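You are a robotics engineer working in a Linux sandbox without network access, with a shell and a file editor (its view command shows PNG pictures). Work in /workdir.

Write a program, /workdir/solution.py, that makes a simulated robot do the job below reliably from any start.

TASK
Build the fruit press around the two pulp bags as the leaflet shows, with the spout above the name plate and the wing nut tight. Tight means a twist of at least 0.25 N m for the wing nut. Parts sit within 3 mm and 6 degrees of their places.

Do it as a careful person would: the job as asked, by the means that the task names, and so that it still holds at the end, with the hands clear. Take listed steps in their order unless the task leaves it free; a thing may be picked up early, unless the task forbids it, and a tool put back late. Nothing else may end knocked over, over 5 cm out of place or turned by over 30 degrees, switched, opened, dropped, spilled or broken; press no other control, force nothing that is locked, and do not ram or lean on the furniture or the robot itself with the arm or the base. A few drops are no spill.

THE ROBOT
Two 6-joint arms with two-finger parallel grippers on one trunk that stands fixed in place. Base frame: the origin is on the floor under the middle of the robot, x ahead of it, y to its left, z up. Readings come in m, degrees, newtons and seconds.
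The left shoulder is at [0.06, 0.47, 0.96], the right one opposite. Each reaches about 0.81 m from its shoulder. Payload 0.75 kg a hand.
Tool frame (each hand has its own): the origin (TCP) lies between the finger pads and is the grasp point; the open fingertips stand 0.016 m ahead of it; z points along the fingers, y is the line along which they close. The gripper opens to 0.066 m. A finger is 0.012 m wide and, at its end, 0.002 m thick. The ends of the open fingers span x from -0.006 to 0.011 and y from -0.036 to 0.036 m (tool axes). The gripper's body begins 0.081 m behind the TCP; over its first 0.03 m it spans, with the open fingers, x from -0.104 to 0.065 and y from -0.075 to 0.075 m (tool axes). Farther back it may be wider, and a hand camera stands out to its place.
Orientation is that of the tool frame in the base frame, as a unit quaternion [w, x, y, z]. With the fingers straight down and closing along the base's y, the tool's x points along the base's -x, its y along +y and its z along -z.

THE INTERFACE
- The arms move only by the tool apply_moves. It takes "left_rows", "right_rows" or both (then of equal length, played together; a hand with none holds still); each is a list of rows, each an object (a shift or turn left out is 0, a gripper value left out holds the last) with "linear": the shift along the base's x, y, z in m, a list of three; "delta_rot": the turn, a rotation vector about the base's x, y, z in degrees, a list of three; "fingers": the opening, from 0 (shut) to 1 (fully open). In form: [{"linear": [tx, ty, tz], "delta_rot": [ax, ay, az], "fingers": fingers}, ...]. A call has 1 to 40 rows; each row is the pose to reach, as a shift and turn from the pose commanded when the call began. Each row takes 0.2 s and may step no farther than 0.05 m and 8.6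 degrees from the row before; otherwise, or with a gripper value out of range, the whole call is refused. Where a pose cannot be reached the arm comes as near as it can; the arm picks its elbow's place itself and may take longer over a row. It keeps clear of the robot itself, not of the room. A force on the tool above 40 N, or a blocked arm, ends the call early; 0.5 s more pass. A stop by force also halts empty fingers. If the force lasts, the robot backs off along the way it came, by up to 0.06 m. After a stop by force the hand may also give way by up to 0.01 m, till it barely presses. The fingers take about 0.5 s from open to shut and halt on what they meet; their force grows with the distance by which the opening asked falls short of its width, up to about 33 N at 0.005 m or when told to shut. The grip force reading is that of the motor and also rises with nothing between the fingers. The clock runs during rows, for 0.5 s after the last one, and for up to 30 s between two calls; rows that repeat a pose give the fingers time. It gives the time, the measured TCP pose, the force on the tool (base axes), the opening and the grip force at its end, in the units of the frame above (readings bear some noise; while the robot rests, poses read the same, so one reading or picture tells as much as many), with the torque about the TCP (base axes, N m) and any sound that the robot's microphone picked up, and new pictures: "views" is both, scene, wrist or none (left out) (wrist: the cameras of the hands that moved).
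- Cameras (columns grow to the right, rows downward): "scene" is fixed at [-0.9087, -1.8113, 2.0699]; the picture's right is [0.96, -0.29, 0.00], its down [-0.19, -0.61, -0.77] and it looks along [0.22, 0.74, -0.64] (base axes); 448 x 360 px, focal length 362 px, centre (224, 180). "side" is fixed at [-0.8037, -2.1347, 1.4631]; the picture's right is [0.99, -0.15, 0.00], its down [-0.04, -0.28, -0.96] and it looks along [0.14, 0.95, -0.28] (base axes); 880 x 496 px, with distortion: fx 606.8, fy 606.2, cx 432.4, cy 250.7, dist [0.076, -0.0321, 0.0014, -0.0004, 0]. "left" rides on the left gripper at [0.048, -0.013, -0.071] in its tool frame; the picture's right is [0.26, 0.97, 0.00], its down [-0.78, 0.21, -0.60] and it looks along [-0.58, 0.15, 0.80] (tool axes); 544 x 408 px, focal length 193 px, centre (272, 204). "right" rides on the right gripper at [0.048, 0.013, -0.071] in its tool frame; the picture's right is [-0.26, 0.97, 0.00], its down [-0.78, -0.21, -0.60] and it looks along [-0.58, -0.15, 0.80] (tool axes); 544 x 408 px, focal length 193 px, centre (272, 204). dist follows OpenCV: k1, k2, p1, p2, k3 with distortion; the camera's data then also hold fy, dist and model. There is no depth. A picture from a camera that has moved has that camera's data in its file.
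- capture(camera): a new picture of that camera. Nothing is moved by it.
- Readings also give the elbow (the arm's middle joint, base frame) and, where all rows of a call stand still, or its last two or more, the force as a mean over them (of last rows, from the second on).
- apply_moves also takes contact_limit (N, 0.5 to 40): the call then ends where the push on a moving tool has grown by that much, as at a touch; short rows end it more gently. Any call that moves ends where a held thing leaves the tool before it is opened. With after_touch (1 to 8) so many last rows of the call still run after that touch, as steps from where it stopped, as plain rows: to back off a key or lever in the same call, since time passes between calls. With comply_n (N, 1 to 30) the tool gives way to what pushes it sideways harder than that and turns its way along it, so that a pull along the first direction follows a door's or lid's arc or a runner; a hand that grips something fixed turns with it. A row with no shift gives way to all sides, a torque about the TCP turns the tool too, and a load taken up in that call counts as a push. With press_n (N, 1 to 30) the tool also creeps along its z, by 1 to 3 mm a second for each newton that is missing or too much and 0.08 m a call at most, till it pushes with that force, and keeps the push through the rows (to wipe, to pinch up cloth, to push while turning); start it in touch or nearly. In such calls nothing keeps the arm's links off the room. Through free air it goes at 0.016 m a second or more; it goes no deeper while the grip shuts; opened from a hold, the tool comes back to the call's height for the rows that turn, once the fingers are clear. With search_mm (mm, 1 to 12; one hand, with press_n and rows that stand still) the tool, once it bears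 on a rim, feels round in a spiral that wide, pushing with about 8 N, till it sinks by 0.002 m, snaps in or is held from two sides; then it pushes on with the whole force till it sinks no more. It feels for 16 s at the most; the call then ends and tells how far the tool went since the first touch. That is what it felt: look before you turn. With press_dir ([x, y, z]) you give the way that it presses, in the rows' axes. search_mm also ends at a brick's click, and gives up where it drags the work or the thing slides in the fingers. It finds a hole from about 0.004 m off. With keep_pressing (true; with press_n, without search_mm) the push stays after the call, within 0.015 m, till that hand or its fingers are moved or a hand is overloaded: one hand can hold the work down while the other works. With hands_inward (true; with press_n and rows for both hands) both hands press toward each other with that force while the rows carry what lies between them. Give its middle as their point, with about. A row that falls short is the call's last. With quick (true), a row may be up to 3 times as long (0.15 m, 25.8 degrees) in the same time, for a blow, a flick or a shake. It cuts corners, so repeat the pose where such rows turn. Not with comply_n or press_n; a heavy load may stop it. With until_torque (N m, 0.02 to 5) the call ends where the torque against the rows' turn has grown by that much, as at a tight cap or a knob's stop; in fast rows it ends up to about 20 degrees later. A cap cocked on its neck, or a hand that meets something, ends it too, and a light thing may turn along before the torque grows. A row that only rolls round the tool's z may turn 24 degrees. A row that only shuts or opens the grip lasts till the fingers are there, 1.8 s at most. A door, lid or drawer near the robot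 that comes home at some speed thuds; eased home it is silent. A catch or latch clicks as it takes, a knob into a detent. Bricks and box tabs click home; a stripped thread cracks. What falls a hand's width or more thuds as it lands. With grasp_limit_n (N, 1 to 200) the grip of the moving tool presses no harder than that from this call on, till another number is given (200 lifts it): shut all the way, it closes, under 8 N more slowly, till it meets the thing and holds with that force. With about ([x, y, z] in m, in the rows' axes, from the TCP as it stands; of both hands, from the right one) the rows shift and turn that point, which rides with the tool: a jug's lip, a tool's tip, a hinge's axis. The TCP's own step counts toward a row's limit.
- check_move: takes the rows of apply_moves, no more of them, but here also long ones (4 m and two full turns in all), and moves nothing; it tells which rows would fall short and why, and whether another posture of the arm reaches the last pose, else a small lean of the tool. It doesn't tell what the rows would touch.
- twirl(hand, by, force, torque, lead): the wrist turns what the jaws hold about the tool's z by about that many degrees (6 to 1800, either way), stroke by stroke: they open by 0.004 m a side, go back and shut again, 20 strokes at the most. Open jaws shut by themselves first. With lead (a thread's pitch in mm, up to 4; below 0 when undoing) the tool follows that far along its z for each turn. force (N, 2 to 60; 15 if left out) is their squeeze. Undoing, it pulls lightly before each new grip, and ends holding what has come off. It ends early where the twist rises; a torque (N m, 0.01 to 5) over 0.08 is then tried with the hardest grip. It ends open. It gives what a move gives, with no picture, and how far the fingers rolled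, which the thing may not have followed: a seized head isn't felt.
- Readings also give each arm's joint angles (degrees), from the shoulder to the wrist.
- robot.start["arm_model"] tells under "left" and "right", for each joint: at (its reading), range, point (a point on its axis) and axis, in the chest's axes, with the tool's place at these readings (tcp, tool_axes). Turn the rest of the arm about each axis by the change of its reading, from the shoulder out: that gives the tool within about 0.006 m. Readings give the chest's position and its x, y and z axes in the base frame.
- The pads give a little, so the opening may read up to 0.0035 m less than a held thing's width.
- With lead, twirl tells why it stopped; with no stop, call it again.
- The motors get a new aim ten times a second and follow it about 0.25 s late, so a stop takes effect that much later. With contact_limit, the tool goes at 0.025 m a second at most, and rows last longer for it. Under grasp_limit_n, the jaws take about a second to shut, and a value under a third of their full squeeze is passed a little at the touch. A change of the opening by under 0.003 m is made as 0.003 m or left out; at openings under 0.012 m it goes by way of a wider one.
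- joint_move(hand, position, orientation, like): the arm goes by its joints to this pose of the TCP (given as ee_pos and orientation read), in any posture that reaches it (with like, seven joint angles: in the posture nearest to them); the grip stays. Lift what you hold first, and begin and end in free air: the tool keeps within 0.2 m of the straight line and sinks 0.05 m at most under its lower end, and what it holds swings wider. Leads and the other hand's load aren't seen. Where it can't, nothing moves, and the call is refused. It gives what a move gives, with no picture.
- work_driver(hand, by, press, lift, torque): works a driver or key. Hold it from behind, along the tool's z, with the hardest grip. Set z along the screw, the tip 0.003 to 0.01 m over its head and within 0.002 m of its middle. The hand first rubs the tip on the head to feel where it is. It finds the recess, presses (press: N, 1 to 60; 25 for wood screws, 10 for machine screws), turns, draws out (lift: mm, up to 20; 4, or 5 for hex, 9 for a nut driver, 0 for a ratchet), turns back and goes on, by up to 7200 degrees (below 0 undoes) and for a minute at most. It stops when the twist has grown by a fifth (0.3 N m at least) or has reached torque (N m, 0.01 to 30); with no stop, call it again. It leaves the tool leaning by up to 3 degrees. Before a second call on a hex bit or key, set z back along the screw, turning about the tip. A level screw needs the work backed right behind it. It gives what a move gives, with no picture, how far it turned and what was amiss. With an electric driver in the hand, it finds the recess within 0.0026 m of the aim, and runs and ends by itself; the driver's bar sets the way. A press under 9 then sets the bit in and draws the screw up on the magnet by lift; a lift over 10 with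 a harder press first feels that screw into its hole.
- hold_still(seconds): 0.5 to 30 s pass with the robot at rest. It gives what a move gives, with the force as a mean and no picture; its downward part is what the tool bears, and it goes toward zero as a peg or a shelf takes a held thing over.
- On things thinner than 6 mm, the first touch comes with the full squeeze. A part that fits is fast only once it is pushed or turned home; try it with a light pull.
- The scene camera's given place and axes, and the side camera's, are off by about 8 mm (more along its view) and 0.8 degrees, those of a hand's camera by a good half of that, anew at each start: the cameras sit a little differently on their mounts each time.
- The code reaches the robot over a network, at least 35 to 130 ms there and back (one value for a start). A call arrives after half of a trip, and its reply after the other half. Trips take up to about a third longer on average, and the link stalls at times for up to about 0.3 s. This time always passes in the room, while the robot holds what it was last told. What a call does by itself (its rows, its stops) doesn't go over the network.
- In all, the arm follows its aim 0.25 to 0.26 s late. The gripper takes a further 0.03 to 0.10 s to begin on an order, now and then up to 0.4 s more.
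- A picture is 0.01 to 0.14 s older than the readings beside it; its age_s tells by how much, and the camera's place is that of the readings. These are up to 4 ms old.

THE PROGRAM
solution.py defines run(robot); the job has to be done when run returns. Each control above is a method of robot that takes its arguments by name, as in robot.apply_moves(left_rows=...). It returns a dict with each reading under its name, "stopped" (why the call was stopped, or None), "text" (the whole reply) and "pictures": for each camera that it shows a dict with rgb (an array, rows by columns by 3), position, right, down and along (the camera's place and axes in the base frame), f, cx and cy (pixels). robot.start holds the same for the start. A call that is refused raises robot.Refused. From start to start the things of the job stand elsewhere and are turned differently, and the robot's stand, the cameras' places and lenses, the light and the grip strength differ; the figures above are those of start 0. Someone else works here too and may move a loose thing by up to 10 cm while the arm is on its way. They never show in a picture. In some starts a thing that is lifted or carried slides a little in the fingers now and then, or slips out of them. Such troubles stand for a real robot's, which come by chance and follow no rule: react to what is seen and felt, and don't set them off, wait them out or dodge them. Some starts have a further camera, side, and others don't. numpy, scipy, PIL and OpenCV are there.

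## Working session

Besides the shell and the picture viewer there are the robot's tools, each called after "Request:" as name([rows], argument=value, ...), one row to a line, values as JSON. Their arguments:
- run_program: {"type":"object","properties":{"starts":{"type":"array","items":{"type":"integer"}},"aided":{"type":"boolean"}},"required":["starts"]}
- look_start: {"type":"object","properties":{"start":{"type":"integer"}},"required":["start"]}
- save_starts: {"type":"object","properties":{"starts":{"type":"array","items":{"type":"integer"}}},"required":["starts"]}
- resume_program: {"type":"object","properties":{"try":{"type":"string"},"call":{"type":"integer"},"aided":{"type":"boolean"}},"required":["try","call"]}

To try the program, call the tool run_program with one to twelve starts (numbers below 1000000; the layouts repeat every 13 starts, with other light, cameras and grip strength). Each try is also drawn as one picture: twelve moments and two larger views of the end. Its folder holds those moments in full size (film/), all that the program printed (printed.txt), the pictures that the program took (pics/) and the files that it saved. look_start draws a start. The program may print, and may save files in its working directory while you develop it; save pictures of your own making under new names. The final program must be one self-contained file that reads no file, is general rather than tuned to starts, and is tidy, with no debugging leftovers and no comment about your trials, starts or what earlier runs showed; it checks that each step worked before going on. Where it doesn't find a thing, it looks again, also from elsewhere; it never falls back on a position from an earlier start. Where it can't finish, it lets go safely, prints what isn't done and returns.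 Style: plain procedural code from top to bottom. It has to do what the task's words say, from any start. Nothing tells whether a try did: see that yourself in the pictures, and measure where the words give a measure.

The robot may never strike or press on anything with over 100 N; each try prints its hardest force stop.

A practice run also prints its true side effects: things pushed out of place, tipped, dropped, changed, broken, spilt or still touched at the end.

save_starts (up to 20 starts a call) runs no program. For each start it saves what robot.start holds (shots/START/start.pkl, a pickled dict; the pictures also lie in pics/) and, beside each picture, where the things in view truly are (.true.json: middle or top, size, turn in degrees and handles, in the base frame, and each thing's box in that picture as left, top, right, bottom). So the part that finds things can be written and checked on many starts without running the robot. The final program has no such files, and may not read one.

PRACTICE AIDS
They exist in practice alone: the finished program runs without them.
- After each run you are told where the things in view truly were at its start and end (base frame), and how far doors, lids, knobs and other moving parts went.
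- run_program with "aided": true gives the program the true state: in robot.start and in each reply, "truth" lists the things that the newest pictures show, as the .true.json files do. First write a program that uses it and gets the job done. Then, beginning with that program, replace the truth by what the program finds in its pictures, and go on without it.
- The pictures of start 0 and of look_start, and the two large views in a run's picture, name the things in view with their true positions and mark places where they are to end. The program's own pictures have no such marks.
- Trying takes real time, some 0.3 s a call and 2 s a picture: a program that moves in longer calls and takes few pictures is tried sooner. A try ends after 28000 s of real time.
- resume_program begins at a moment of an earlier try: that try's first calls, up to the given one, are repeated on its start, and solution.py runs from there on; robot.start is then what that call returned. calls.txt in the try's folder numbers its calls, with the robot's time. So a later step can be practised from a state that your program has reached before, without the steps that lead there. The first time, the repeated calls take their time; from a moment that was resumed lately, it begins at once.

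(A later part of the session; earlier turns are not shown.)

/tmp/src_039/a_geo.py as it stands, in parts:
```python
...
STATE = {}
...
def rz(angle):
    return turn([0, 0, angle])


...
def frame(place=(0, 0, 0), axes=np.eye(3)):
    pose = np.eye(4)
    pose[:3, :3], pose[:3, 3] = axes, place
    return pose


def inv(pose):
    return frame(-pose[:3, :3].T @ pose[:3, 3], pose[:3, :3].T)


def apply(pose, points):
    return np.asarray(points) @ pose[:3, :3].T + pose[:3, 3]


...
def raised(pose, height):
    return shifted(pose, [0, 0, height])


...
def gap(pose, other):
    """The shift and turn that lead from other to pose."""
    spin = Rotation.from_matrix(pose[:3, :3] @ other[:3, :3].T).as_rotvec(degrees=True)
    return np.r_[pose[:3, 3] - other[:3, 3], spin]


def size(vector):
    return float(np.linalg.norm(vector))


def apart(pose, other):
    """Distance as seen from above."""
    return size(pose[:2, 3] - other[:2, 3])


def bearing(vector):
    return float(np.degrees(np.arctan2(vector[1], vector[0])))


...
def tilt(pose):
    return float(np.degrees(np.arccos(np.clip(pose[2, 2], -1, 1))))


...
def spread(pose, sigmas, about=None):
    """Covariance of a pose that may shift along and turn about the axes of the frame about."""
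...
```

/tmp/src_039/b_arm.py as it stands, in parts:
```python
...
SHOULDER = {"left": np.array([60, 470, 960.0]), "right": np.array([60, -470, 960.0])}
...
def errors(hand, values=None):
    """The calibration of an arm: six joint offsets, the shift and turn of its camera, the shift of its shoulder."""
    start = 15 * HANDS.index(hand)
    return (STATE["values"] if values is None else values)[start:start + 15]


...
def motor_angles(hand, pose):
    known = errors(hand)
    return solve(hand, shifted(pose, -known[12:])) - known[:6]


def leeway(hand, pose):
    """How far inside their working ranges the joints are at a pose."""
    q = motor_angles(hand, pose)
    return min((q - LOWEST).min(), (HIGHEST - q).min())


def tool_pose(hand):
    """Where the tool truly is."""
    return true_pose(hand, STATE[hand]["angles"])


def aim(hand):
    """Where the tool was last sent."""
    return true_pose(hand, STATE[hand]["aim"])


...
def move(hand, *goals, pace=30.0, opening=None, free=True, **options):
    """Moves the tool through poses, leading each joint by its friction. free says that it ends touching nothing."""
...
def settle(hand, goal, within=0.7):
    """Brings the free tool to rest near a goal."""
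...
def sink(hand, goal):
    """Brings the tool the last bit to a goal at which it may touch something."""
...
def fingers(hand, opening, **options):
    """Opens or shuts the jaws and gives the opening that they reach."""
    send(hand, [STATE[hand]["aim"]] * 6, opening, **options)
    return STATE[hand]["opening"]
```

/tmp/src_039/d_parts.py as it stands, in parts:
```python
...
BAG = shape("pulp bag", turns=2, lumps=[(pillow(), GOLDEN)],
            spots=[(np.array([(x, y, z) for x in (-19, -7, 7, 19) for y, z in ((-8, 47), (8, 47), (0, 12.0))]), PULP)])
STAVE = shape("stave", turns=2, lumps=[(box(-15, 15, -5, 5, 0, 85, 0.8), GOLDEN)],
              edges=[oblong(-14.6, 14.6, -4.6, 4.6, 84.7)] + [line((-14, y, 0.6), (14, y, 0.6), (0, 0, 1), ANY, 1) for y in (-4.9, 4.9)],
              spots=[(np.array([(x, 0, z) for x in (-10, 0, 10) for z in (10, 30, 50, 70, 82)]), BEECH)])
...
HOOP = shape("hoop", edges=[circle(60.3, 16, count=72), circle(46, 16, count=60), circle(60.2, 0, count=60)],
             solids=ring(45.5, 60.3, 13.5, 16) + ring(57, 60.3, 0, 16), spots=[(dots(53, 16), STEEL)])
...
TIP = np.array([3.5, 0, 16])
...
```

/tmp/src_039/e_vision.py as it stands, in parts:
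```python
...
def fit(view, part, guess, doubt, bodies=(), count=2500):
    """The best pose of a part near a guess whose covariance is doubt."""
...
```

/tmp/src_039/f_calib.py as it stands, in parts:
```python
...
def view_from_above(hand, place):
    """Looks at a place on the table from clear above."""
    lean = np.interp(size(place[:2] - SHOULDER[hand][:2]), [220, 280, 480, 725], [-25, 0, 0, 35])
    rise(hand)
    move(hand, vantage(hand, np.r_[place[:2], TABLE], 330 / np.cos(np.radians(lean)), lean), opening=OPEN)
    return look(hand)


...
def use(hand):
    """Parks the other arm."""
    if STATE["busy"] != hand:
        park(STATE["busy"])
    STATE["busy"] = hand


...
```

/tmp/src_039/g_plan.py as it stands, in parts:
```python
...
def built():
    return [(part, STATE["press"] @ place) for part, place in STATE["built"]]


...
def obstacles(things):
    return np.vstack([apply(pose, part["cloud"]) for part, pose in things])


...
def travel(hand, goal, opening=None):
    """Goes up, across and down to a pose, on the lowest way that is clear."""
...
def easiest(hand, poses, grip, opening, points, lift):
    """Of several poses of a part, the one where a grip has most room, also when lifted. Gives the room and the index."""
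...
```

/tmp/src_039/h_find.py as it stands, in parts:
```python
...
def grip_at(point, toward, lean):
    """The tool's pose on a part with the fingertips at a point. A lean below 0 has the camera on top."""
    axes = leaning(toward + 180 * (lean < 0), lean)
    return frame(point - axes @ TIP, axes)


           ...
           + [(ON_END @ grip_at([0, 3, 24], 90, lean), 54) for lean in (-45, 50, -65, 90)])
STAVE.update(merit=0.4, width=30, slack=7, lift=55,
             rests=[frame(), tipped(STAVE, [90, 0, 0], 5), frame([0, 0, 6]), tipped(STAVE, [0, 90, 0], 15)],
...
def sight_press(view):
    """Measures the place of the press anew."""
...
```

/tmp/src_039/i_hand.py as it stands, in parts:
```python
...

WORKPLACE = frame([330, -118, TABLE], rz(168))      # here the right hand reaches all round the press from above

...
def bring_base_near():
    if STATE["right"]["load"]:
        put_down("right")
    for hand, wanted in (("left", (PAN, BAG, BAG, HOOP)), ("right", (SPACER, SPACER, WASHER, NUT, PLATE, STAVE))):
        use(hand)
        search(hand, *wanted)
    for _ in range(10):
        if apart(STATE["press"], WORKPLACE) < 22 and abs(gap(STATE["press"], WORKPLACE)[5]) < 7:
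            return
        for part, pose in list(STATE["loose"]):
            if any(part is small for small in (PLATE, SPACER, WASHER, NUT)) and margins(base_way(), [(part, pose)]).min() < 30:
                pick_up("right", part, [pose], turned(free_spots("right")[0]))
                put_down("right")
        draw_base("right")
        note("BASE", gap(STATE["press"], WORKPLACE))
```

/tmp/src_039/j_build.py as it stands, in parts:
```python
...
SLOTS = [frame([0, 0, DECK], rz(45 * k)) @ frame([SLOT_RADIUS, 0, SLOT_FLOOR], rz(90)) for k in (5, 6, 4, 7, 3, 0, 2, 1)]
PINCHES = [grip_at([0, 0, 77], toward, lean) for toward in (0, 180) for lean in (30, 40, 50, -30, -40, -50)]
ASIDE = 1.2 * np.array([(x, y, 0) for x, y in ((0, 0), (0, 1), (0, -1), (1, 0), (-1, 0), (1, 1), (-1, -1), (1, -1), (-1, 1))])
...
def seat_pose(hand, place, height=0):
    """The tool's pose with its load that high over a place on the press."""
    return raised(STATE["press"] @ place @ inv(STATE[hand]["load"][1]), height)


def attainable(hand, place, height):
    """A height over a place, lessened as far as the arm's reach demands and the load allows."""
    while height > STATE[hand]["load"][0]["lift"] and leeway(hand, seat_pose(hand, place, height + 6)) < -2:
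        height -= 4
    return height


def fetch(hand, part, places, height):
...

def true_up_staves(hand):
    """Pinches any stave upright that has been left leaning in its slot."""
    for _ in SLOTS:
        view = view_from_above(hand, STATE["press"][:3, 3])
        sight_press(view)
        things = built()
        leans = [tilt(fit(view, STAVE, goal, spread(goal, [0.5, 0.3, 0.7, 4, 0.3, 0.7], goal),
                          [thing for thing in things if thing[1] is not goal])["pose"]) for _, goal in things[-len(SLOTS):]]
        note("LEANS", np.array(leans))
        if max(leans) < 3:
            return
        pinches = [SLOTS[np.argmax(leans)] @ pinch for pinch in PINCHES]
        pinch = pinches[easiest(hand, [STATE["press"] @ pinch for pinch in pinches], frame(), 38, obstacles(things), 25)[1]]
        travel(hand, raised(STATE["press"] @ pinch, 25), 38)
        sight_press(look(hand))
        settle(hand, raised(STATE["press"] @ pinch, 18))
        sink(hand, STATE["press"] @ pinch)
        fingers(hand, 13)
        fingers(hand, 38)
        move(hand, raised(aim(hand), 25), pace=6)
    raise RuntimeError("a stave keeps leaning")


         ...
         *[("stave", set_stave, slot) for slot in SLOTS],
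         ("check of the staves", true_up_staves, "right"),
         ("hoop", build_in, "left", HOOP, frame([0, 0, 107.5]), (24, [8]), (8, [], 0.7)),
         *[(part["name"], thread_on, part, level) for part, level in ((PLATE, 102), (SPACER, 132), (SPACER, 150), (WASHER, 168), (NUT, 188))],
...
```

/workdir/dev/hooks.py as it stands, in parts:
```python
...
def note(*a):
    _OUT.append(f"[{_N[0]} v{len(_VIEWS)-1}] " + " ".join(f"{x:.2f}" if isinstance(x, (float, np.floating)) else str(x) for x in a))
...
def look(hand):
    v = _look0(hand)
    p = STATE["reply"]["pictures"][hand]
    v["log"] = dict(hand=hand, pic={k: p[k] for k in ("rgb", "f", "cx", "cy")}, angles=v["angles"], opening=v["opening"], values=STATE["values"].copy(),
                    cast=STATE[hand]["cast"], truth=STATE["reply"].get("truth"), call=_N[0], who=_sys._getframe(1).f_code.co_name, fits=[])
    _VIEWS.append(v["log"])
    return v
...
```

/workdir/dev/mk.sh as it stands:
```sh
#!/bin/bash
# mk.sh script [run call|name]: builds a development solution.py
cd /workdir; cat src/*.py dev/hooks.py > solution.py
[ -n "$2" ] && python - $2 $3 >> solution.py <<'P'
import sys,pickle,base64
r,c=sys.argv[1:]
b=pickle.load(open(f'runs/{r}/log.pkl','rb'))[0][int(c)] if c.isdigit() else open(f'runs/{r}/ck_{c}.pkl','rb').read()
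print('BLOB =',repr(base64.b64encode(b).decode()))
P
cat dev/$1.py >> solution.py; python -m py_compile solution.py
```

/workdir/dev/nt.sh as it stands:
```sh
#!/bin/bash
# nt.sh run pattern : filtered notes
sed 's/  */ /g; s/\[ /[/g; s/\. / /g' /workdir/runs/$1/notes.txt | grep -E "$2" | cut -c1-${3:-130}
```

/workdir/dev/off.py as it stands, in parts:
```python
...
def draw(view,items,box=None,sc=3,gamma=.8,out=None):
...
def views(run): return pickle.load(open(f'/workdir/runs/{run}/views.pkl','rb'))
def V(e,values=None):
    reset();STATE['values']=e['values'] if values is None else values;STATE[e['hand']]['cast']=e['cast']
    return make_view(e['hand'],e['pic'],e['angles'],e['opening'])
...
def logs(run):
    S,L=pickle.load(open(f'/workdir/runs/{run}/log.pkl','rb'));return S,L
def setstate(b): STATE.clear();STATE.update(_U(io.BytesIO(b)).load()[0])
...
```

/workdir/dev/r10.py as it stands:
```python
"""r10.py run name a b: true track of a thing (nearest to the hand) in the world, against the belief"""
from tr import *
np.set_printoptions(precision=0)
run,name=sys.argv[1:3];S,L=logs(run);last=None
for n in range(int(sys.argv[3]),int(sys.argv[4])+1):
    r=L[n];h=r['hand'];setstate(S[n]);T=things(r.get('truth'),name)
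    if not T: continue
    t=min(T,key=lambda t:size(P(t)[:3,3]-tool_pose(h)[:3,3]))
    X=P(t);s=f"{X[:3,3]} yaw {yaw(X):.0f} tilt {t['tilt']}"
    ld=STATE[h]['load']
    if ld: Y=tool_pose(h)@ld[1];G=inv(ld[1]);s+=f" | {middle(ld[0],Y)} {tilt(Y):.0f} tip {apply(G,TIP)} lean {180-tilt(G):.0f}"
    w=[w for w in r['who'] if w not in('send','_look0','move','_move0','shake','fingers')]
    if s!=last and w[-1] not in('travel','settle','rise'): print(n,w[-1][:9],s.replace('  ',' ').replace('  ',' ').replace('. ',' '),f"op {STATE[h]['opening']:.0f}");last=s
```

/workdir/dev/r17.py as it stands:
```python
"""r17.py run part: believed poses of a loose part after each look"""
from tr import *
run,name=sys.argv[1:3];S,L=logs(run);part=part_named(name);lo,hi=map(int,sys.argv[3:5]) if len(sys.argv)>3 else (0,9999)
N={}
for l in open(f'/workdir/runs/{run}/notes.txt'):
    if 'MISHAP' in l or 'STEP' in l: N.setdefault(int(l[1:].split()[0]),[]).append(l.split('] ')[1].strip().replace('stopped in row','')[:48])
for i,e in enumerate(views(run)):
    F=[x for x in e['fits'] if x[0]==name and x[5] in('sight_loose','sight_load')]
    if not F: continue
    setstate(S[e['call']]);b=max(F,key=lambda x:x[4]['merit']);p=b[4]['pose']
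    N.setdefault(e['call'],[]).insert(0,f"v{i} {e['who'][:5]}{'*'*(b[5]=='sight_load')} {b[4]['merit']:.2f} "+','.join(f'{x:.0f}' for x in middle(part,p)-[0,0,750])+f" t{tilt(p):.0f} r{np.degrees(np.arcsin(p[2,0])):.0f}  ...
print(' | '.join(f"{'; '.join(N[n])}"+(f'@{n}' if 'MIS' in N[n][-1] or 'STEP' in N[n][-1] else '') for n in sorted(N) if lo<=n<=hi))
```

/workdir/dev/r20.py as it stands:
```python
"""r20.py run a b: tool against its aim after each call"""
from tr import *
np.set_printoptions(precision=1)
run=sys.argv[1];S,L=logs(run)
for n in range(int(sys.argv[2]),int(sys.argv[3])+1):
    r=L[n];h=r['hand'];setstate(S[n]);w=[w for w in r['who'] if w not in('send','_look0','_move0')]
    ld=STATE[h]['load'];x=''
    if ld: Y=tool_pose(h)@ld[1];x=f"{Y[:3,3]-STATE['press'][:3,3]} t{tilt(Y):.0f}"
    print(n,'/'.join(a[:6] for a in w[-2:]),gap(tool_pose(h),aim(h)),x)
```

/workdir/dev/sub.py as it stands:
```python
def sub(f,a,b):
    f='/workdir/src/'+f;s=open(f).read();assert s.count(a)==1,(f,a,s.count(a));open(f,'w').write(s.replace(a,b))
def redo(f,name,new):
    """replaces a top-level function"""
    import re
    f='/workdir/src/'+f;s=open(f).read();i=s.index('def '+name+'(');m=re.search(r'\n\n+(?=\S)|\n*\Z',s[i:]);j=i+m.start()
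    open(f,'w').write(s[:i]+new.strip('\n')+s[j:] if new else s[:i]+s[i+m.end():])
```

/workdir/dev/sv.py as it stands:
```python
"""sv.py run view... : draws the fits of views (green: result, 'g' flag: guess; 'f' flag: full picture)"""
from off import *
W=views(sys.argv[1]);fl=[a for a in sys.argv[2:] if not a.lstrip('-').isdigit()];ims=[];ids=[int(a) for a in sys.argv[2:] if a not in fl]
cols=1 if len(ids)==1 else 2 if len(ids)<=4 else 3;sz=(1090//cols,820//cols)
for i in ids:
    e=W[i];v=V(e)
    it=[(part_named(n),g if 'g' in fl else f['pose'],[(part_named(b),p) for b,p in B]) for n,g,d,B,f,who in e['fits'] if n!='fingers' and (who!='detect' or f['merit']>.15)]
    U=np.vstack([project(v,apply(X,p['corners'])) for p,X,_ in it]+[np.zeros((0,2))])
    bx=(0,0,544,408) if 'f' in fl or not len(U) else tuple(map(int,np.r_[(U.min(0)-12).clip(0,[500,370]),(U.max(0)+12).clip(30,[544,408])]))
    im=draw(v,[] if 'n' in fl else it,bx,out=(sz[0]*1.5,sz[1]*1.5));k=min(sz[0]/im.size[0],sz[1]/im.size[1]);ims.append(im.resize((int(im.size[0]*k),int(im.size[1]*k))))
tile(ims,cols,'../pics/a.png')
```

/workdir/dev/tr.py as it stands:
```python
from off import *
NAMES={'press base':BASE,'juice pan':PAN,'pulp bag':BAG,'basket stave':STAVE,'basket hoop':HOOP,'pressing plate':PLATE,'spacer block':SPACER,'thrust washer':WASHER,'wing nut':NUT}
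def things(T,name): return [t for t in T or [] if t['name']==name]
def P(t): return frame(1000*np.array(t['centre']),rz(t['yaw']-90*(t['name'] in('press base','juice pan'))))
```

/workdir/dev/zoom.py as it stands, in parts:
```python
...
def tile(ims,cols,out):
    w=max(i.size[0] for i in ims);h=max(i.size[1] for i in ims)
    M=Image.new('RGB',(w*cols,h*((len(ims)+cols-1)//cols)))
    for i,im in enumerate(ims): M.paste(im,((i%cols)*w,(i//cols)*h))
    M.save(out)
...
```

```bash
cd /workdir/dev && cat > t14.py <<'E'
"""leans of the staves with the hoop on"""
from tr import *
np.set_printoptions(precision=0)
ims=[]
for run in sys.argv[1:]:
  S,L=logs(run)
  for i,e in enumerate(views(run)):
    setstate(S[e['call']-1]);k=STATE['step']
    seat=any(x[5]=='check_seat' and x[0]=='hoop' for x in e['fits'])
    above=k>=15 and any(x[5]=='find_press' for x in e['fits'])
    if not(seat or above): continue
    v=V(e);setstate(S[e['call']-1])
    if seat: STATE['built'].append((HOOP,frame([0,0,107.5])))
    try: sight_press(v)
    except Mishap: continue
    T=built();F=[fit(v,STAVE,g,spread(g,[0.5,0.3,0.7,4,0.3,0.7],g),[t for t in T if t[1] is not g]) for p,g in T if p is STAVE]
    print(run[-2:],i,'seat' if seat else f'above{k}',*[f"{tilt(f['pose']):.1f}/{100*f['merit']:.0f}" for f in F])
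    if run[-2:]=='77' and len(ims)<2: ims.append(draw(v,[(STAVE,f['pose'],[t for t in T if t[0] is not STAVE]) for f in F],out=(560,560)))
tile(ims,2,'/workdir/pics/a.png')
E
python t14.py $(ls ../runs | grep -E '^039') 038_start46
```

```text
65 165 seat 0.6/42 0.1/21 0.8/23 0.0/0 0.4/17 0.0/0 1.0/15 0.4/26
66 149 seat 1.3/19 10.7/16 0.4/32 0.0/12 1.0/27 8.1/9 0.5/32 2.7/9
67 150 seat 0.1/27 0.3/13 1.3/31 0.0/0 0.1/28 0.7/21 1.1/19 0.4/13
68 148 seat 0.7/39 0.2/25 2.6/12 0.0/0 0.9/6 0.0/0 0.8/14 0.6/26
70 138 seat 0.6/46 0.5/17 0.8/24 0.0/7 1.9/7 0.8/19 2.7/15 1.8/15
71 152 seat 1.6/20 0.5/19 0.9/20 0.0/0 0.2/18 0.0/0 0.6/26 0.0/0
72 142 seat 0.6/27 0.0/21 2.0/10 0.4/13 0.0/11 0.0/0 0.5/17 0.5/14
72 159 above18 1.3/27 1.2/0 0.4/19 0.2/21 0.1/16 1.0/0 0.5/22 0.0/19
73 125 seat 0.6/49 0.4/14 1.2/25 0.2/7 1.2/37 0.6/10 0.9/21 2.0/11
74 145 seat 0.6/48 0.2/24 0.6/30 0.7/10 0.1/32 0.4/24 0.8/20 1.5/17
76 155 seat 1.2/34 0.2/39 1.0/27 0.3/19 0.7/20 0.0/0 1.7/11 0.6/25
76 174 above19 0.2/45 0.2/29 1.9/0 1.1/19 0.5/18 1.0/0 0.8/0 0.9/14
77 167 seat 0.0/49 0.2/17 1.1/32 0.4/11 0.3/15 6.4/47 1.1/19 1.4/30
77 212 above15 1.2/34 0.4/31 0.1/29 0.6/26 0.1/30 6.0/63 2.6/33 2.3/31
77 220 above15 1.1/36 0.4/30 0.0/26 0.6/21 1.0/0 5.9/60 2.8/31 2.4/19
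77 223 above15 1.1/28 0.4/32 0.0/30 0.5/19 0.1/29 5.9/64 2.7/35 2.5/24
46 131 seat 0.1/40 0.4/18 0.9/24 0.0/24 0.2/12 1.1/11 0.9/11 3.0/9
46 139 above15 0.5/29 0.1/24 0.0/22 0.1/24 0.3/16 1.0/0 0.6/13 0.5/12
46 141 above15 0.4/20 0.1/20 0.2/45 0.2/1 0.1/34 0.0/0 0.0/0 0.0/0
46 142 above15 0.0/0 0.0/0 0.0/0 0.0/0 0.0/0 0.0/0 0.0/0 0.0/0
46 157 above15 0.4/27 0.1/23 0.1/20 0.0/21 0.6/12 0.9/10 0.6/11 0.6/13
46 159 above15 0.4/24 0.1/17 0.3/38 0.7/2 0.1/34 0.0/0 0.0/0 0.0/0
46 160 above15 0.0/0 0.0/0 0.0/0 0.0/0 0.0/0 0.0/0 0.0/0 0.0/0
46 175 above15 0.3/24 0.0/25 0.3/19 0.2/27 1.1/0 1.1/0 0.5/11 0.8/15
46 177 above15 0.6/19 0.1/17 0.0/34 0.0/0 0.1/36 0.0/0 0.0/0 0.0/0
46 178 above15 0.0/0 0.0/0 0.0/0 0.0/0 0.0/0 0.0/0 0.0/0 0.0/0
46 193 above15 0.3/27 0.0/22 0.0/18 0.1/17 0.6/12 0.8/9 0.5/13 0.6/17
46 195 above15 0.4/19 0.1/17 0.2/49 0.3/1 0.0/36 0.0/0 0.0/0 0.0/0
46 210 above15 0.1/22 0.3/16 0.1/22 1.4/0 0.5/22 1.0/10 0.3/18 0.6/15
46 212 above15 0.2/19 0.0/0 0.2/20 0.0/0 0.4/44 0.0/0 0.2/33 0.0/0
46 216 above15 0.0/0 1.5/0 0.0/0 0.7/21 0.0/0 0.8/29 0.0/0 1.3/44
46 217 above15 0.0/0 0.0/0 0.2/17 0.0/0 0.0/0 0.0/0 0.0/0 0.0/0
46 219 above15 0.1/19 0.1/15 0.1/9 0.2/21 0.2/15 0.3/19 2.9/11 0.5/22
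```

```bash
cd /workdir/dev && cat > t15.py <<'E'
from tr import *
S,L=logs('039_start69');setstate(S[311]);print(gap(STATE['press'],WORKPLACE),errors('right')[:6])
for h,o in ((0,0),(55,0),(55,6),(61,6),(92,0),(98,6)):
    print(h,o,[round(leeway('right',raised(STATE['press']@s@frame([0,-o,0])@inv(STATE['right']['load'][1]),h)),1) for s in SLOTS])
print([round(180-tilt(g)) for g in STAVE['grips']],180-tilt(STATE['right']['grip']),motor_angles('right',seat_pose('right',SLOTS[0],61)))
for g in STAVE['grips']: print([round(easiest('right',[STATE['press']@s],g,34,obstacles(built()),55)[0],1) for s in SLOTS],[round(leeway('right',raised(STATE['press']@s@g,55)),1) for s in SLOTS])
STATE['values']*=0
def m(dx,dy,da,h=61,o=6):
    B=frame(WORKPLACE[:3,3]+[dx,dy,0],rz(168+da))
    return min(max(min(leeway('right',raised(B@s@frame([0,-oo,0])@g,hh)) for hh,oo in((0,0),(h,o))) for g in STAVE['grips']) for s in SLOTS)
for da in (-7,0,7):
    print('da',da)
    for dy in (20,0,-20): print(dy,[round(m(dx,dy,da),1) for dx in (-30,-20,-10,0,10,20,30)])
M=[]
import glob
for run in sorted(glob.glob('/workdir/runs/03[89]*')):
    for e in views(run.split('/')[-1]):
        M+=[x[4]['merit'] for x in e['fits'] if x[0]=='stave' and 'true_up' in x[5]]
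print(len(M),np.percentile(M,[0,2,5,25,50]) if M else '')
E
python t15.py | sed 's/np.float64//g; s/[()]//g'
```

```text
[18.53  4.55  2.06  0.    0.    6.78] [ 0.64  0.41 -0.69 -2.25 -0.9   2.55]
0 0 [-2.7, 16.9, 23.4, 32.5, 39.6, 43.2, 33.7, 24.4]
55 0 [-2.1, 10.9, 20.1, 34.0, 43.7, 51.8, 43.1, 34.7]
55 6 [-15.1, 8.9, 19.1, 33.5, 43.6, 52.0, 43.0, 34.5]
61 6 [-15.1, 7.6, 18.0, 32.5, 42.8, 52.9, 44.1, 35.6]
92 0 [-15.1, 2.5, 13.5, 28.1, 38.1, 52.1, 49.5, 41.7]
98 6 [-15.1, -6.9, 11.2, 26.5, 36.9, 50.9, 50.6, 42.7]
[20, 12, 28, 36] 19.99999999999997 [  48.53   57.18   22.36    4.89  121.29 -172.01]
[-3.8, 7.8, 7.9, 8.0, 7.9, 8.0, 8.3, 8.4] [-2.4, 9.8, 21.1, 32.8, 44.3, 52.4, 41.9, 34.8]
[-3.8, 8.1, 8.0, 8.1, 8.0, 8.2, 8.4, 8.4] [-2.9, 20.9, 29.5, 37.4, 44.9, 51.1, 49.2, 45.3]
[-16.1, -16.1, 7.7, 8.0, 7.9, 7.9, 8.1, 8.1] [-15.1, -15.1, 12.3, 27.9, 43.0, 51.3, 35.9, 24.3]
[-19.4, -16.1, 2.5, 7.9, 7.8, 7.8, 7.9, 4.4] [-18.2, -15.1, 3.1, 22.8, 41.1, 47.8, 32.0, 14.2]
da -7
20 [1.1, 2.0, 3.0, 3.9, 4.8, 5.7, 5.1]
0 [2.1, 3.0, 3.9, 4.9, 5.8, 6.7, 7.6]
-20 [3.1, 4.0, 5.0, 5.9, 6.8, 7.7, 7.7]
da 0
20 [6.7, 7.7, 7.9, 7.2, 6.5, 5.8, 4.3]
0 [7.6, 7.1, 6.4, 5.7, 5.0, 4.3, 3.6]
-20 [6.4, 5.6, 4.9, 4.1, 3.4, 2.7, 2.0]
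da 7
20 [3.8, 3.0, 2.2, 1.5, 0.7, 0.0, -0.7]
0 [2.4, 1.6, 0.8, 0.1, -0.7, -1.4, -2.1]
-20 [1.0, 0.2, -0.6, -1.4, -2.2, -2.9, -3.6]
184 [0.45 0.48 0.51 0.55 0.59]
```

```bash
cd /workdir/dev && cat > /tmp/p5.py <<'E'
import sys; sys.path.insert(0,'/workdir/dev')
from sub import *
sub('h_find.py','slack=7, lift=55','slack=7, lift=75')
redo('j_build.py','attainable','''
def attainable(hand, place, height):
    """A height over a place. For a stave it is lessened as far as the arm's reach demands."""
    while STATE[hand]["load"][0] is STAVE and height > 55 and leeway(hand, seat_pose(hand, place, height + 6)) < -2:
        height -= 4
    return height
''')
sub('i_hand.py','rz(168))      #','rz(166.5))      #')
sub('i_hand.py','WORKPLACE)[5]) < 7:','WORKPLACE)[5]) < 6.5:')
sub('j_build.py','PINCHES = [grip_at([0, 0, 77], toward, lean)','PINCHES = [grip_at([0, 5, 77], toward, lean)')
redo('j_build.py','true_up_staves','''
def true_up_staves(hand, wall):
    """Pinches any stave upright that has been left leaning in its slot. wall is the thickness of the basket's top."""
    for attempt in range(8):
        view = view_from_above(hand, STATE["press"][:3, 3])
        sight_press(view)
        things = built()
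        fits = [fit(view, STAVE, goal, spread(goal, [0.5, 0.3, 0.7, 4, 0.3, 0.7], goal), [thing for thing in things if thing[1] is not goal])
                for part, goal in things if part is STAVE]
        leans = [tilt(found["pose"]) * (found["merit"] > 0.38) for found in fits]
        note("LEANS", np.array(leans))
        if max(leans) < 3 + 0.1 * attempt:
            return
        pinches = [SLOTS[np.argmax(leans)] @ frame([0, -wall / 2, 0]) @ pinch for pinch in PINCHES]
        pinch = pinches[easiest(hand, [STATE["press"] @ pinch for pinch in pinches], frame(), wall + 28, obstacles(things), 25)[1]]
        travel(hand, raised(STATE["press"] @ pinch, 25), wall + 28)
        sight_press(look(hand))
        settle(hand, raised(STATE["press"] @ pinch, 18))
        sink(hand, STATE["press"] @ pinch)
        fingers(hand, wall + 3)
        fingers(hand, wall + 28)
        move(hand, raised(aim(hand), 25), pace=6)
    raise RuntimeError("a stave keeps leaning")
''')
sub('j_build.py','true_up_staves, "right"),','true_up_staves, "right", 10),')
sub('j_build.py','(24, [8]), (8, [], 0.7)),','(42, [], 1.5), (24, [9]), (9, [], 0.8)),\n         ("check of the staves", true_up_staves, "right", 17),')
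E
python /tmp/p5.py; grep -n "step" dry.py dry2.py s5.py s11.py hooks.py | cut -c1-150; cat s5.py; bash dry.sh > /dev/null; cat /tmp/a /tmp/b | grep -E '!|\(|Err' | head; echo done
```

```text
dry.py:27:    M['step']=max([M.get('step',0)]+[size(gap(a,b)[3:]) for a,b in zip(P,P[1:])])
dry.py:69:    for k,f in (('room',min),('clear',min),('lim',min),('sing',min),('step',max)):
dry2.py:27:    M['step']=max([M.get('step',0)]+[size(gap(a,b)[3:]) for a,b in zip(P,P[1:])])
s11.py:3:    while STATE["step"] < 2:
s11.py:4:        persist(*STEPS[STATE["step"]][1:]); STATE["step"] += 1
def main(robot):
    _run0(robot)
done
```

```bash
cd /workdir && bash dev/mk.sh s5 039_start77 860 && echo built
```

```text
built
```

Request:
resume_program(try="039_start77", call=860, aided=true)

```text
start 77: the program ran to its end; ended at 2563 s after 139 calls; force stops 0; side effects: none; picture: runs/040_start77/film.png
truly, at the start (base frame, m): press base middle [0.486, -0.086, 0.851], turned -98.0 degrees; juice pan middle [0.475, 0.121, 0.763], turned -89.0 degrees; pulp bag middle [0.637, 0.3, 0.781], turned -7.0 degrees; pulp bag middle [0.645, 0.36, 0.781], turned -7.0 degrees; basket stave middle [0.578, -0.234, 0.798], turned -88.0 degrees; basket stave middle [0.58, -0.286, 0.798], turned -88.0 degrees; basket stave middle [0.581, -0.338, 0.798], turned -88.0 degrees; basket stave middle [0.583, -0.39, 0.798], turned -88.0 degrees; basket stave middle [0.634, -0.232, 0.798], turned -88.0 degrees; basket stave middle [0.636, -0.284, 0.798], turned -88.0 degrees; basket stave middle [0.637, -0.336, 0.798], turned -88.0 degrees; basket stave middle [0.639, -0.388, 0.798], turned -88.0 degrees; basket hoop middle [0.466, 0.297, 0.758], turned -110.0 degrees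; pressing plate middle [0.552, -0.491, 0.765], turned -106.0 degrees; spacer block middle [0.472, -0.232, 0.759], turned -113.0 degrees; spacer block middle [0.507, -0.349, 0.759], turned -86.0 degrees
truly, at the end (base frame, m): press base middle [0.356, -0.113, 0.851], turned -104.0 degrees; juice pan middle [0.345, -0.11, 0.795], turned -105.0 degrees; pulp bag middle [0.377, -0.12, 0.826], turned -106.0 degrees; pulp bag middle [0.334, -0.109, 0.826], turned -105.0 degrees; basket stave middle [0.332, -0.07, 0.829], turned -150.0 degrees; basket stave middle [0.403, -0.126, 0.829], turned 75.0 degrees; basket stave middle [0.369, -0.066, 0.829], turned 165.0 degrees; basket stave middle [0.398, -0.089, 0.829], turned 120.0 degrees; basket stave middle [0.313, -0.137, 0.829], turned -60.0 degrees; basket stave middle [0.343, -0.161, 0.829], turned -15.0 degrees; basket stave middle [0.313, -0.102, 0.83], turned -105.0 degrees; basket stave middle [0.38, -0.156, 0.829], turned 30.0 degrees; basket hoop middle [0.356, -0.113, 0.866], turned -64.0 degrees; pressing plate middle [0.552, -0.491, 0.765], turned -106.0 degrees; spacer block middle [0.275, -0.377, 0.759], turned -108.0 degrees; spacer block middle [0.507, -0.349, 0.759], turned -86.0 degrees
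Gave up, as a stave keeps leaning. Not done: check of the staves, pressing plate, spacer, spacer, washer, wing nut, tightening.
```

```bash
cd /workdir/dev && bash nt.sh 040_start77 "LEANS|MISH" 80; cat > /tmp/q.py <<'E'
import sys; sys.path.insert(0,'/workdir/dev')
from tr import *
np.set_printoptions(precision=1)
S,L=logs('040_start77')
for n in sorted(L)[:42]:
    r=L[n];setstate(S[n]);h='right';w=[w for w in r['who'] if w not in('send','_look0','_move0')]
    if w[-1] in('move','look') and w[-2]!='sink' or w[-2]=='settle': continue
    B=things(r.get('truth'),'press base');b=P(B[0]) if B else STATE['press'];b[2,3]=750
    st=[(apply(inv(b),P(t)[:3,3]),t['tilt']) for t in things(r.get('truth'),'basket stave')];st=[s for s in st if abs(bearing(s[0]))<20]
    X=inv(b)@tool_pose(h)
    print(n,w[-2][:6],w[-1][:6],apply(X,TIP),X[:3,2],f"op {STATE[h]['opening']:.1f}",st)
E
python /tmp/q.py | sed 's/array//; s/  */ /g'
```

```text
[862 v0] LEANS [0 0 0 0 0 6 0.2 0 ]
[879 v2] LEANS [0 0 0 0 0 5.9 0.2 0 ]
[896 v4] LEANS [0 0 0 0 0 5.9 0.1 0 ]
[913 v6] LEANS [0 0 0 0 0 5.8 0.3 0 ]
[930 v8] LEANS [0 0 0 0 0 5.8 0 0 ]
[947 v10] LEANS [0 0 0 0 0 5.8 0.4 0 ]
[964 v12] LEANS [0 0 0 0 0 5.8 0.3 0 ]
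[981 v14] LEANS [0 0 0 0 0 5.8 0.3 0 ]
871 sink move [-38.7 51. 250.8] [-0. 0. -1.] op 45.0 [(([44.4, -0.3, 80. ]), 7)]
872 sink shake [-38.7 51. 250.9] [-0. 0. -1.] op 45.0 [(([44.4, -0.3, 80. ]), 7)]
873 sink shake [-38.8 50.9 250.9] [-0. 0. -1.] op 45.0 [(([44.4, -0.3, 80. ]), 7)]
874 true_u finger [-38.5 50.7 250.9] [-0. 0. -1.] op 20.0 [(([44.4, -0.3, 80. ]), 7)]
875 true_u finger [-38.4 50.2 251. ] [-0. -0. -1.] op 45.0 [(([44.4, -0.3, 80. ]), 7)]
888 sink move [-39. 49.2 251.2] [-0. -0. -1.] op 45.0 [(([44.4, -0.3, 80. ]), 7)]
889 sink shake [-39. 49.2 251.2] [-0. -0. -1.] op 45.0 [(([44.4, -0.3, 80. ]), 7)]
890 sink shake [-39. 49.2 251.2] [-0. -0. -1.] op 45.0 [(([44.4, -0.3, 80. ]), 7)]
891 true_u finger [-38.7 50.1 251.4] [-0. 0. -1.] op 20.0 [(([44.4, -0.3, 80. ]), 7)]
892 true_u finger [-39. 49.6 251.4] [-0. -0. -1.] op 45.0 [(([44.4, -0.3, 80. ]), 7)]
```

```bash
cd /workdir && python - <<'E'
import sys; sys.path.insert(0,'/workdir/dev')
from sub import *
sub('j_build.py','''basket's top."""
''','''basket's top."""
    use(hand)
''')
E
bash dev/mk.sh s5 039_start77 860 && echo built
```

```text
built
```

Request:
resume_program(try="039_start77", call=860, aided=true)

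```text
start 77: the program ran to its end; ended at 3471 s after 374 calls; force stops 0; side effects: none; picture: runs/041_start77/film.png
truly, at the start (base frame, m): press base middle [0.486, -0.086, 0.851], turned -98.0 degrees; juice pan middle [0.475, 0.121, 0.763], turned -89.0 degrees; pulp bag middle [0.637, 0.3, 0.781], turned -7.0 degrees; pulp bag middle [0.645, 0.36, 0.781], turned -7.0 degrees; basket stave middle [0.578, -0.234, 0.798], turned -88.0 degrees; basket stave middle [0.58, -0.286, 0.798], turned -88.0 degrees; basket stave middle [0.581, -0.338, 0.798], turned -88.0 degrees; basket stave middle [0.583, -0.39, 0.798], turned -88.0 degrees; basket stave middle [0.634, -0.232, 0.798], turned -88.0 degrees; basket stave middle [0.636, -0.284, 0.798], turned -88.0 degrees; basket stave middle [0.637, -0.336, 0.798], turned -88.0 degrees; basket stave middle [0.639, -0.388, 0.798], turned -88.0 degrees; basket hoop middle [0.466, 0.297, 0.758], turned -110.0 degrees; pressing plate middle [0.552, -0.491, 0.765], turned -106.0 degrees; spacer block middle [0.472, -0.232, 0.759], turned -113.0 degrees; spacer block middle [0.507, -0.349, 0.759], turned -86.0 degrees
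truly, at the end (base frame, m): press base middle [0.356, -0.113, 0.851], turned -105.0 degrees; juice pan middle [0.345, -0.11, 0.795], turned -105.0 degrees; pulp bag middle [0.377, -0.12, 0.826], turned -106.0 degrees; pulp bag middle [0.334, -0.109, 0.826], turned -105.0 degrees; basket stave middle [0.332, -0.07, 0.829], turned -150.0 degrees; basket stave middle [0.403, -0.126, 0.829], turned 75.0 degrees; basket stave middle [0.369, -0.066, 0.829], turned 165.0 degrees; basket stave middle [0.398, -0.089, 0.829], turned 120.0 degrees; basket stave middle [0.313, -0.137, 0.829], turned -60.0 degrees; basket stave middle [0.343, -0.161, 0.829], turned -15.0 degrees; basket stave middle [0.309, -0.101, 0.829], turned -105.0 degrees; basket stave middle [0.38, -0.156, 0.829], turned 30.0 degrees; basket hoop middle [0.355, -0.113, 0.866], turned -64.0 degrees; pressing plate middle [0.357, -0.112, 0.868], turned -45.0 degrees; spacer block middle [0.357, -0.112, 0.892], turned -82.0 degrees; spacer block middle [0.356, -0.112, 0.91], turned -48.0 degrees
The press is built and the wing nut is tight.
```

```bash
cd /workdir/dev && cat r16.py | head -5; python r16.py $(ls ../runs | grep -E '^039') | sed 's/  */ /g' | cut -c1-140; python r17.py 039_start76 "pulp bag" 270 345 | cut -c1-700;  python r10.py 039_start76 'pulp bag' 288 300 | cut -c1-120
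```

```text
"""bag seat checks against truth (press frame), and the merit of the bag turned on end"""
from tr import *
f=lambda v:','.join(f'{x:.1f}' for x in v[:2])+f',{v[2]:.0f}'
for run in sys.argv[1:]:
  S,L=logs(run);o=[]
65 f118 -0.6,4.1,-2 T -1.2,4.5,-2 r0.97 | c165 -1.9,5.7,1 T -1.2,4.5,-2 r1.10 | f169 -1.6,0.1,-1 T -1.5,0.4,-1 r1.01 | f118 -0.1,-0.2,-1 T 0
66 f169 0.3,0.2,-1 T -0.0,0.7,-2 r1.00 | f118 -1.3,-0.6,-0 T -1.4,0.2,-0 r1.03
67 f162 -1.6,2.2,-1 T -1.5,0.8,-1 r1.05 | c167 -1.1,2.5,0 T -1.5,0.8,-1 r0.94 | f169 -1.7,0.7,0 T -1.8,-0.0,0 r0.96
68 f169 -2.2,1.5,-1 T -2.0,0.7,0 r0.96 | c167 -2.1,1.8,0 T -2.0,0.7,0 r0.97 | f161 0.1,0.1,-1 T -0.2,-0.9,-1 r1.00
69 f169 -2.1,-0.3,1 T -1.2,-1.4,2 r1.01 | f168 -0.4,-0.3,-1 T -0.8,-0.7,0 r0.94
70 f168 -0.2,0.4,-1 T -0.8,-0.1,-1 r0.93 | f169 2.2,-1.4,-1 T 1.2,-2.6,0 r0.97 | c166 2.5,-0.8,-2 T 1.2,-2.6,0 r0.88
71 f168 -1.6,-0.2,-1 T -1.0,0.1,-1 r1.07 | f161 1.5,-0.4,-1 T 2.0,-0.5,-1 r1.10
72 f168 -0.2,-0.0,-2 T 0.5,-1.2,-1 r0.93 | f168 -1.2,0.7,-1 T -1.2,-0.7,-0 r0.91
73 f168 -0.4,-0.4,-2 T -1.4,0.6,-2 r0.93 | f169 0.1,-0.6,-1 T -0.8,-0.7,-2 r0.88
74 f118 1.2,0.3,-1 T 1.2,1.1,-2 r0.99 | f104 -0.4,1.0,0 T -0.0,2.4,-1 r1.11 | c165 0.1,3.0,-1 T -0.0,2.4,-1 r0.92 | f168 0.4,-1.0,-2 T 0.7,-
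76 f162 -0.3,0.0,-0 T -1.3,-1.2,0 r1.02 | f169 0.7,0.5,-1 T 0.1,1.2,-1 r1.01
77 f104 -1.2,1.8,2 T -1.5,2.4,-0 r1.05 | c166 -1.5,3.6,1 T -1.5,2.4,-0 r1.04 | f161 -0.0,1.0,0 T -0.3,1.7,-1 r0.99 | f119 -0.8,1.4,1 T -1.7,
v49 pick_ 0.60 650,233,31 t0 r0 y12 | v50 pick_* 0.32 641,232,41 t0 r-0 y14 | v51 put_d* 0.26 269,311,50 t0 r0 y-179 | v52 pick_ 0.24 273,329,34 t0 r-0 y175 | MISHAP the fingers missed the pulp bag@298 | v55 close 0.44 251,347,17 t90 r0 y78 | v56 pick_ 0.60 662,174,31 t0 r0 y11 | v57 pick_* 0.44 651,172,53 t0 r-0 y13 | v58 put_d* 0.39 449,310,51 t0 r0 y-121 | v59 pick_ 0.60 456,315,27 t0 r0 y-121 | v60 pick_* 0.56 456,315,68 t0 r-0 y-121
288 sink [272 311 784.] yaw 177 tilt 42 | [272 310 781.] 0 tip [-5 0 57.] lean 52 op 18
289 sink [271 311 784.] yaw 178 tilt 42 op 18
290 let_go [254 348 765.] yaw -101 tilt 90 op 48
```

```bash
cd /workdir/dev && python r10.py 039_start76 'pulp bag' 268 283 | cut -c1-120; python r20.py 039_start76 274 280 | sed 's/  */ /g' | cut -c1-70;  python r10.py 039_start76 'pulp bag' 310 322 | cut -c1-120; python sv.py 039_start76 49 50 56 57
```

```text
271 look [653 237 781.] yaw 12 tilt 0 op 47
279 close_on [653 238 782.] yaw 12 tilt 0 | [650 234 780.] 0 tip [-12 -0 30.] lean 52 op 27
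280 pick_up [648 236 793.] yaw 12 tilt 43 | [648 234 817.] 0 tip [-12 -0 30.] lean 52 op 18
281 look [648 236 793.] yaw 12 tilt 43 | [641 232 791.] 0 tip [-5 0 57.] lean 52 op 18
274 settle/shake [ 1.1 -1.5 1.1 0.3 0.1 0.1] 
275 settle/shake [-0.1 -1. -1.8 0. 0.1 -0.1] 
276 settle/shake [ 0.3 0.9 -1.3 -0.1 -0. 0.1] 
277 sink/move [ 2.1 -0.3 4. -0.3 -0.2 0. ] 
278 sink/shake [ 0.2 0.9 0. -0. 0.1 -0.1] 
279 close_/finger [ 0.4 1.3 0.4 -0. -0.2 0.4] [325.3 369.7 3.7] t0
280 pick_u/move [-1.4 0.7 -2.9 0.1 0.3 -0.2] [323.2 368.9 40.2] t0
312 look [665 178 781.] yaw 12 tilt 0 op 47
318 close_on [665 177 781.] yaw 12 tilt 0 | [663 174 780.] 0 tip [-12 -0 30.] lean 52 op 27
319 pick_up [657 176 801.] yaw 12 tilt 16 | [661 174 816.] 0 tip [-12 -0 30.] lean 52 op 27
320 look [657 176 801.] yaw 12 tilt 16 | [651 172 803.] 0 tip [-2 0 43.] lean 52 op 27
```

View /workdir/pics/a.png

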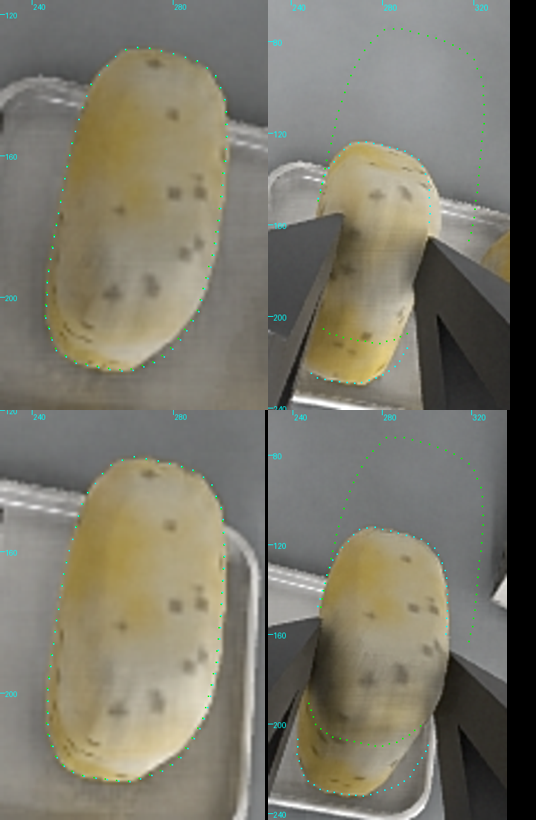

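```bash
cd /workdir/dev && cat > r21.py <<'E'
"""bag pick-ups from the dish: true grip point, lean, force, and tilt after the lift"""
from tr import *
for run in sys.argv[1:]:
  S,L=logs(run);o=[]
  for n,r in sorted(L.items()):
    if 'close_on' not in r['who'] or n+2 not in L: continue
    setstate(S[n]);ld=STATE['left']['load']
    if r['hand']!='left' or not ld or ld[0] is not BAG: continue
    X=tool_pose('left');T=things(r.get('truth'),'pulp bag');T2=things(L[n+2].get('truth'),'pulp bag')
    if not T or not T2: continue
    t,t2=[min(A,key=lambda t:size(P(t)[:3,3]-X[:3,3])) for A in (T,T2)]
    if t['tilt']>10: continue
    G=inv(ld[1]);lean=(180-tilt(G))*(1 if X[2,0]<0 else -1)
    d=(apply(X,TIP)-P(t)[:3,3])@rz(bearing(X[:3,2]))
    o.append(f"l{lean:.0f} d{apart(X,frame(SHOULDER['left'])):.0f} ({d[0]:.0f},{d[2]:.0f}) op{STATE['left']['opening']:.1f} t{t2['tilt']}")
  print(run[1:3],run[-2:],' | '.join(o))
E
python r21.py $(ls ../runs | grep -E '^03[689]')
```

```text
36 42 l-43 d658 (-12,0) op27.4 t1 | l-52 d438 (-9,2) op27.4 t0 | l-52 d431 (-8,3) op27.4 t1 | l-52 d436 (-9,5) op27.4 t0 | l-52 d435 (-10,4) op27.4 t0 | l-52 d439 (-14,8) op26.6 t1 | l-52 d691 (-14,1) op27.0 t0 | l-43 d623 (-20,2) op26.6 t0
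36 43 l-52 d613 (-7,2) op26.7 t1 | l-43 d596 (-5,2) op27.0 t1
36 44 l-52 d583 (-10,4) op27.4 t1 | l-43 d412 (-14,4) op26.6 t0 | l-43 d604 (-12,2) op26.8 t1
36 45 l-43 d592 (-4,1) op27.1 t0 | l-43 d628 (-6,-2) op26.7 t0
36 46 l-43 d584 (-9,2) op27.4 t0 | l-52 d421 (-14,4) op26.6 t0 | l-43 d608 (-11,-1) op26.8 t0
36 47 l-43 d571 (-15,2) op27.1 t1 | l-43 d591 (-15,1) op27.1 t1
36 48 l40 d588 (-9,-0) op27.4 t1 | l25 d580 (-12,6) op26.9 t0
36 49 
36 50 l-52 d614 (-16,2) op27.0 t1 | l-43 d650 (-17,2) op27.0 t0
36 51 l40 d579 (-16,2) op27.0 t0 | l-43 d638 (-20,3) op25.2 t1 | l25 d576 (-17,6) op27.0 t0
36 52 l25 d562 (-12,-0) op27.4 t1 | l25 d565 (-15,3) op27.0 t1
36 54 l-52 d671 (-9,-2) op26.7 t0 | l-52 d704 (-10,-3) op26.7 t0
38 45 l-43 d592 (-5,1) op27.1 t0 | l-52 d630 (-5,2) op26.7 t1
38 46 l-43 d583 (-7,2) op27.0 t0 | l-43 d611 (-7,1) op27.0 t1
38 47 l-43 d572 (-15,0) op27.1 t0 | l-43 d592 (-14,1) op27.1 t1
38 49 l-43 d580 (-14,2) op27.2 t0 | l-43 d603 (-14,1) op27.2 t1
38 51 l55 d574 (-17,5) op27.0 t1 | l25 d576 (-16,3) op27.4 t1
38 58 l-43 d591 (-5,1) op26.8 t0 | l-52 d630 (-5,2) op26.8 t1
38 59 l-43 d583 (-8,4) op27.1 t91 | l-43 d609 (-10,0) op26.9 t0 | l-52 d403 (-13,2) op26.9 t0
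38 60 l-43 d571 (-15,-0) op27.0 t1 | l-43 d592 (-15,2) op27.0 t1
38 61 l-43 d584 (-7,2) op27.0 t1 | l25 d583 (-7,2) op27.4 t0
38 62 l-43 d580 (-14,2) op26.9 t1 | l-43 d603 (-14,1) op26.9 t1
38 63 l-52 d616 (-14,3) op27.2 t0 | l-43 d650 (-15,1) op27.2 t1
38 64 l-52 d572 (-15,3) op26.9 t1 | l25 d574 (-18,4) op27.0 t1
39 65 l25 d559 (-16,0) op27.2 t1 | l-43 d639 (-17,-1) op28.2 t0 | l-43 d406 (-14,6) op26.9 t0 | l25 d565 (-15,3) op27.2 t0
39 66 l-43 d611 (-10,2) op27.1 t1 | l25 d600 (-14,2) op26.8 t0
39 67 l-52 d673 (-7,1) op26.7 t1 | l47 d711 (-6,1) op29.4 t1 | l-43 d420 (-17,6) op26.7 t1
39 68 l-43 d654 (-13,2) op26.9 t2 | l-52 d689 (-14,1) op26.6 t1
39 69 l-43 d596 (-5,2) op27.3 t2 | l-43 d613 (-6,3) op27.0 t1
39 70 l-43 d581 (-11,3) op27.1 t1 | l-43 d604 (-10,3) op27.1 t0
39 71 l-43 d593 (-3,3) op27.0 t0 | l-52 d630 (-3,1) op27.0 t0
39 72 l-43 d583 (-7,1) op27.0 t0 | l-43 d611 (-10,1) op27.0 t1
39 73 l-43 d571 (-16,1) op26.8 t1 | l-43 d590 (-16,2) op26.8 t1
39 74 l25 d582 (-9,8) op27.2 t0 | l40 d588 (-8,4) op27.2 t0 | l-43 d612 (-14,0) op27.0 t0
39 76 l-52 d613 (-16,1) op26.9 t43 | l-52 d650 (-16,2) op26.9 t16 | l-52 d431 (-9,3) op26.8 t0
39 77 l40 d580 (-14,5) op27.2 t1 | l-52 d647 (-13,2) op26.7 t1 | l25 d575 (-17,7) op27.0 t0
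```

```bash
cd /workdir && bash dev/mk.sh s5 && rm -rf /tmp/src_042 && cp -r src /tmp/src_042
```

```text
(no output)
```

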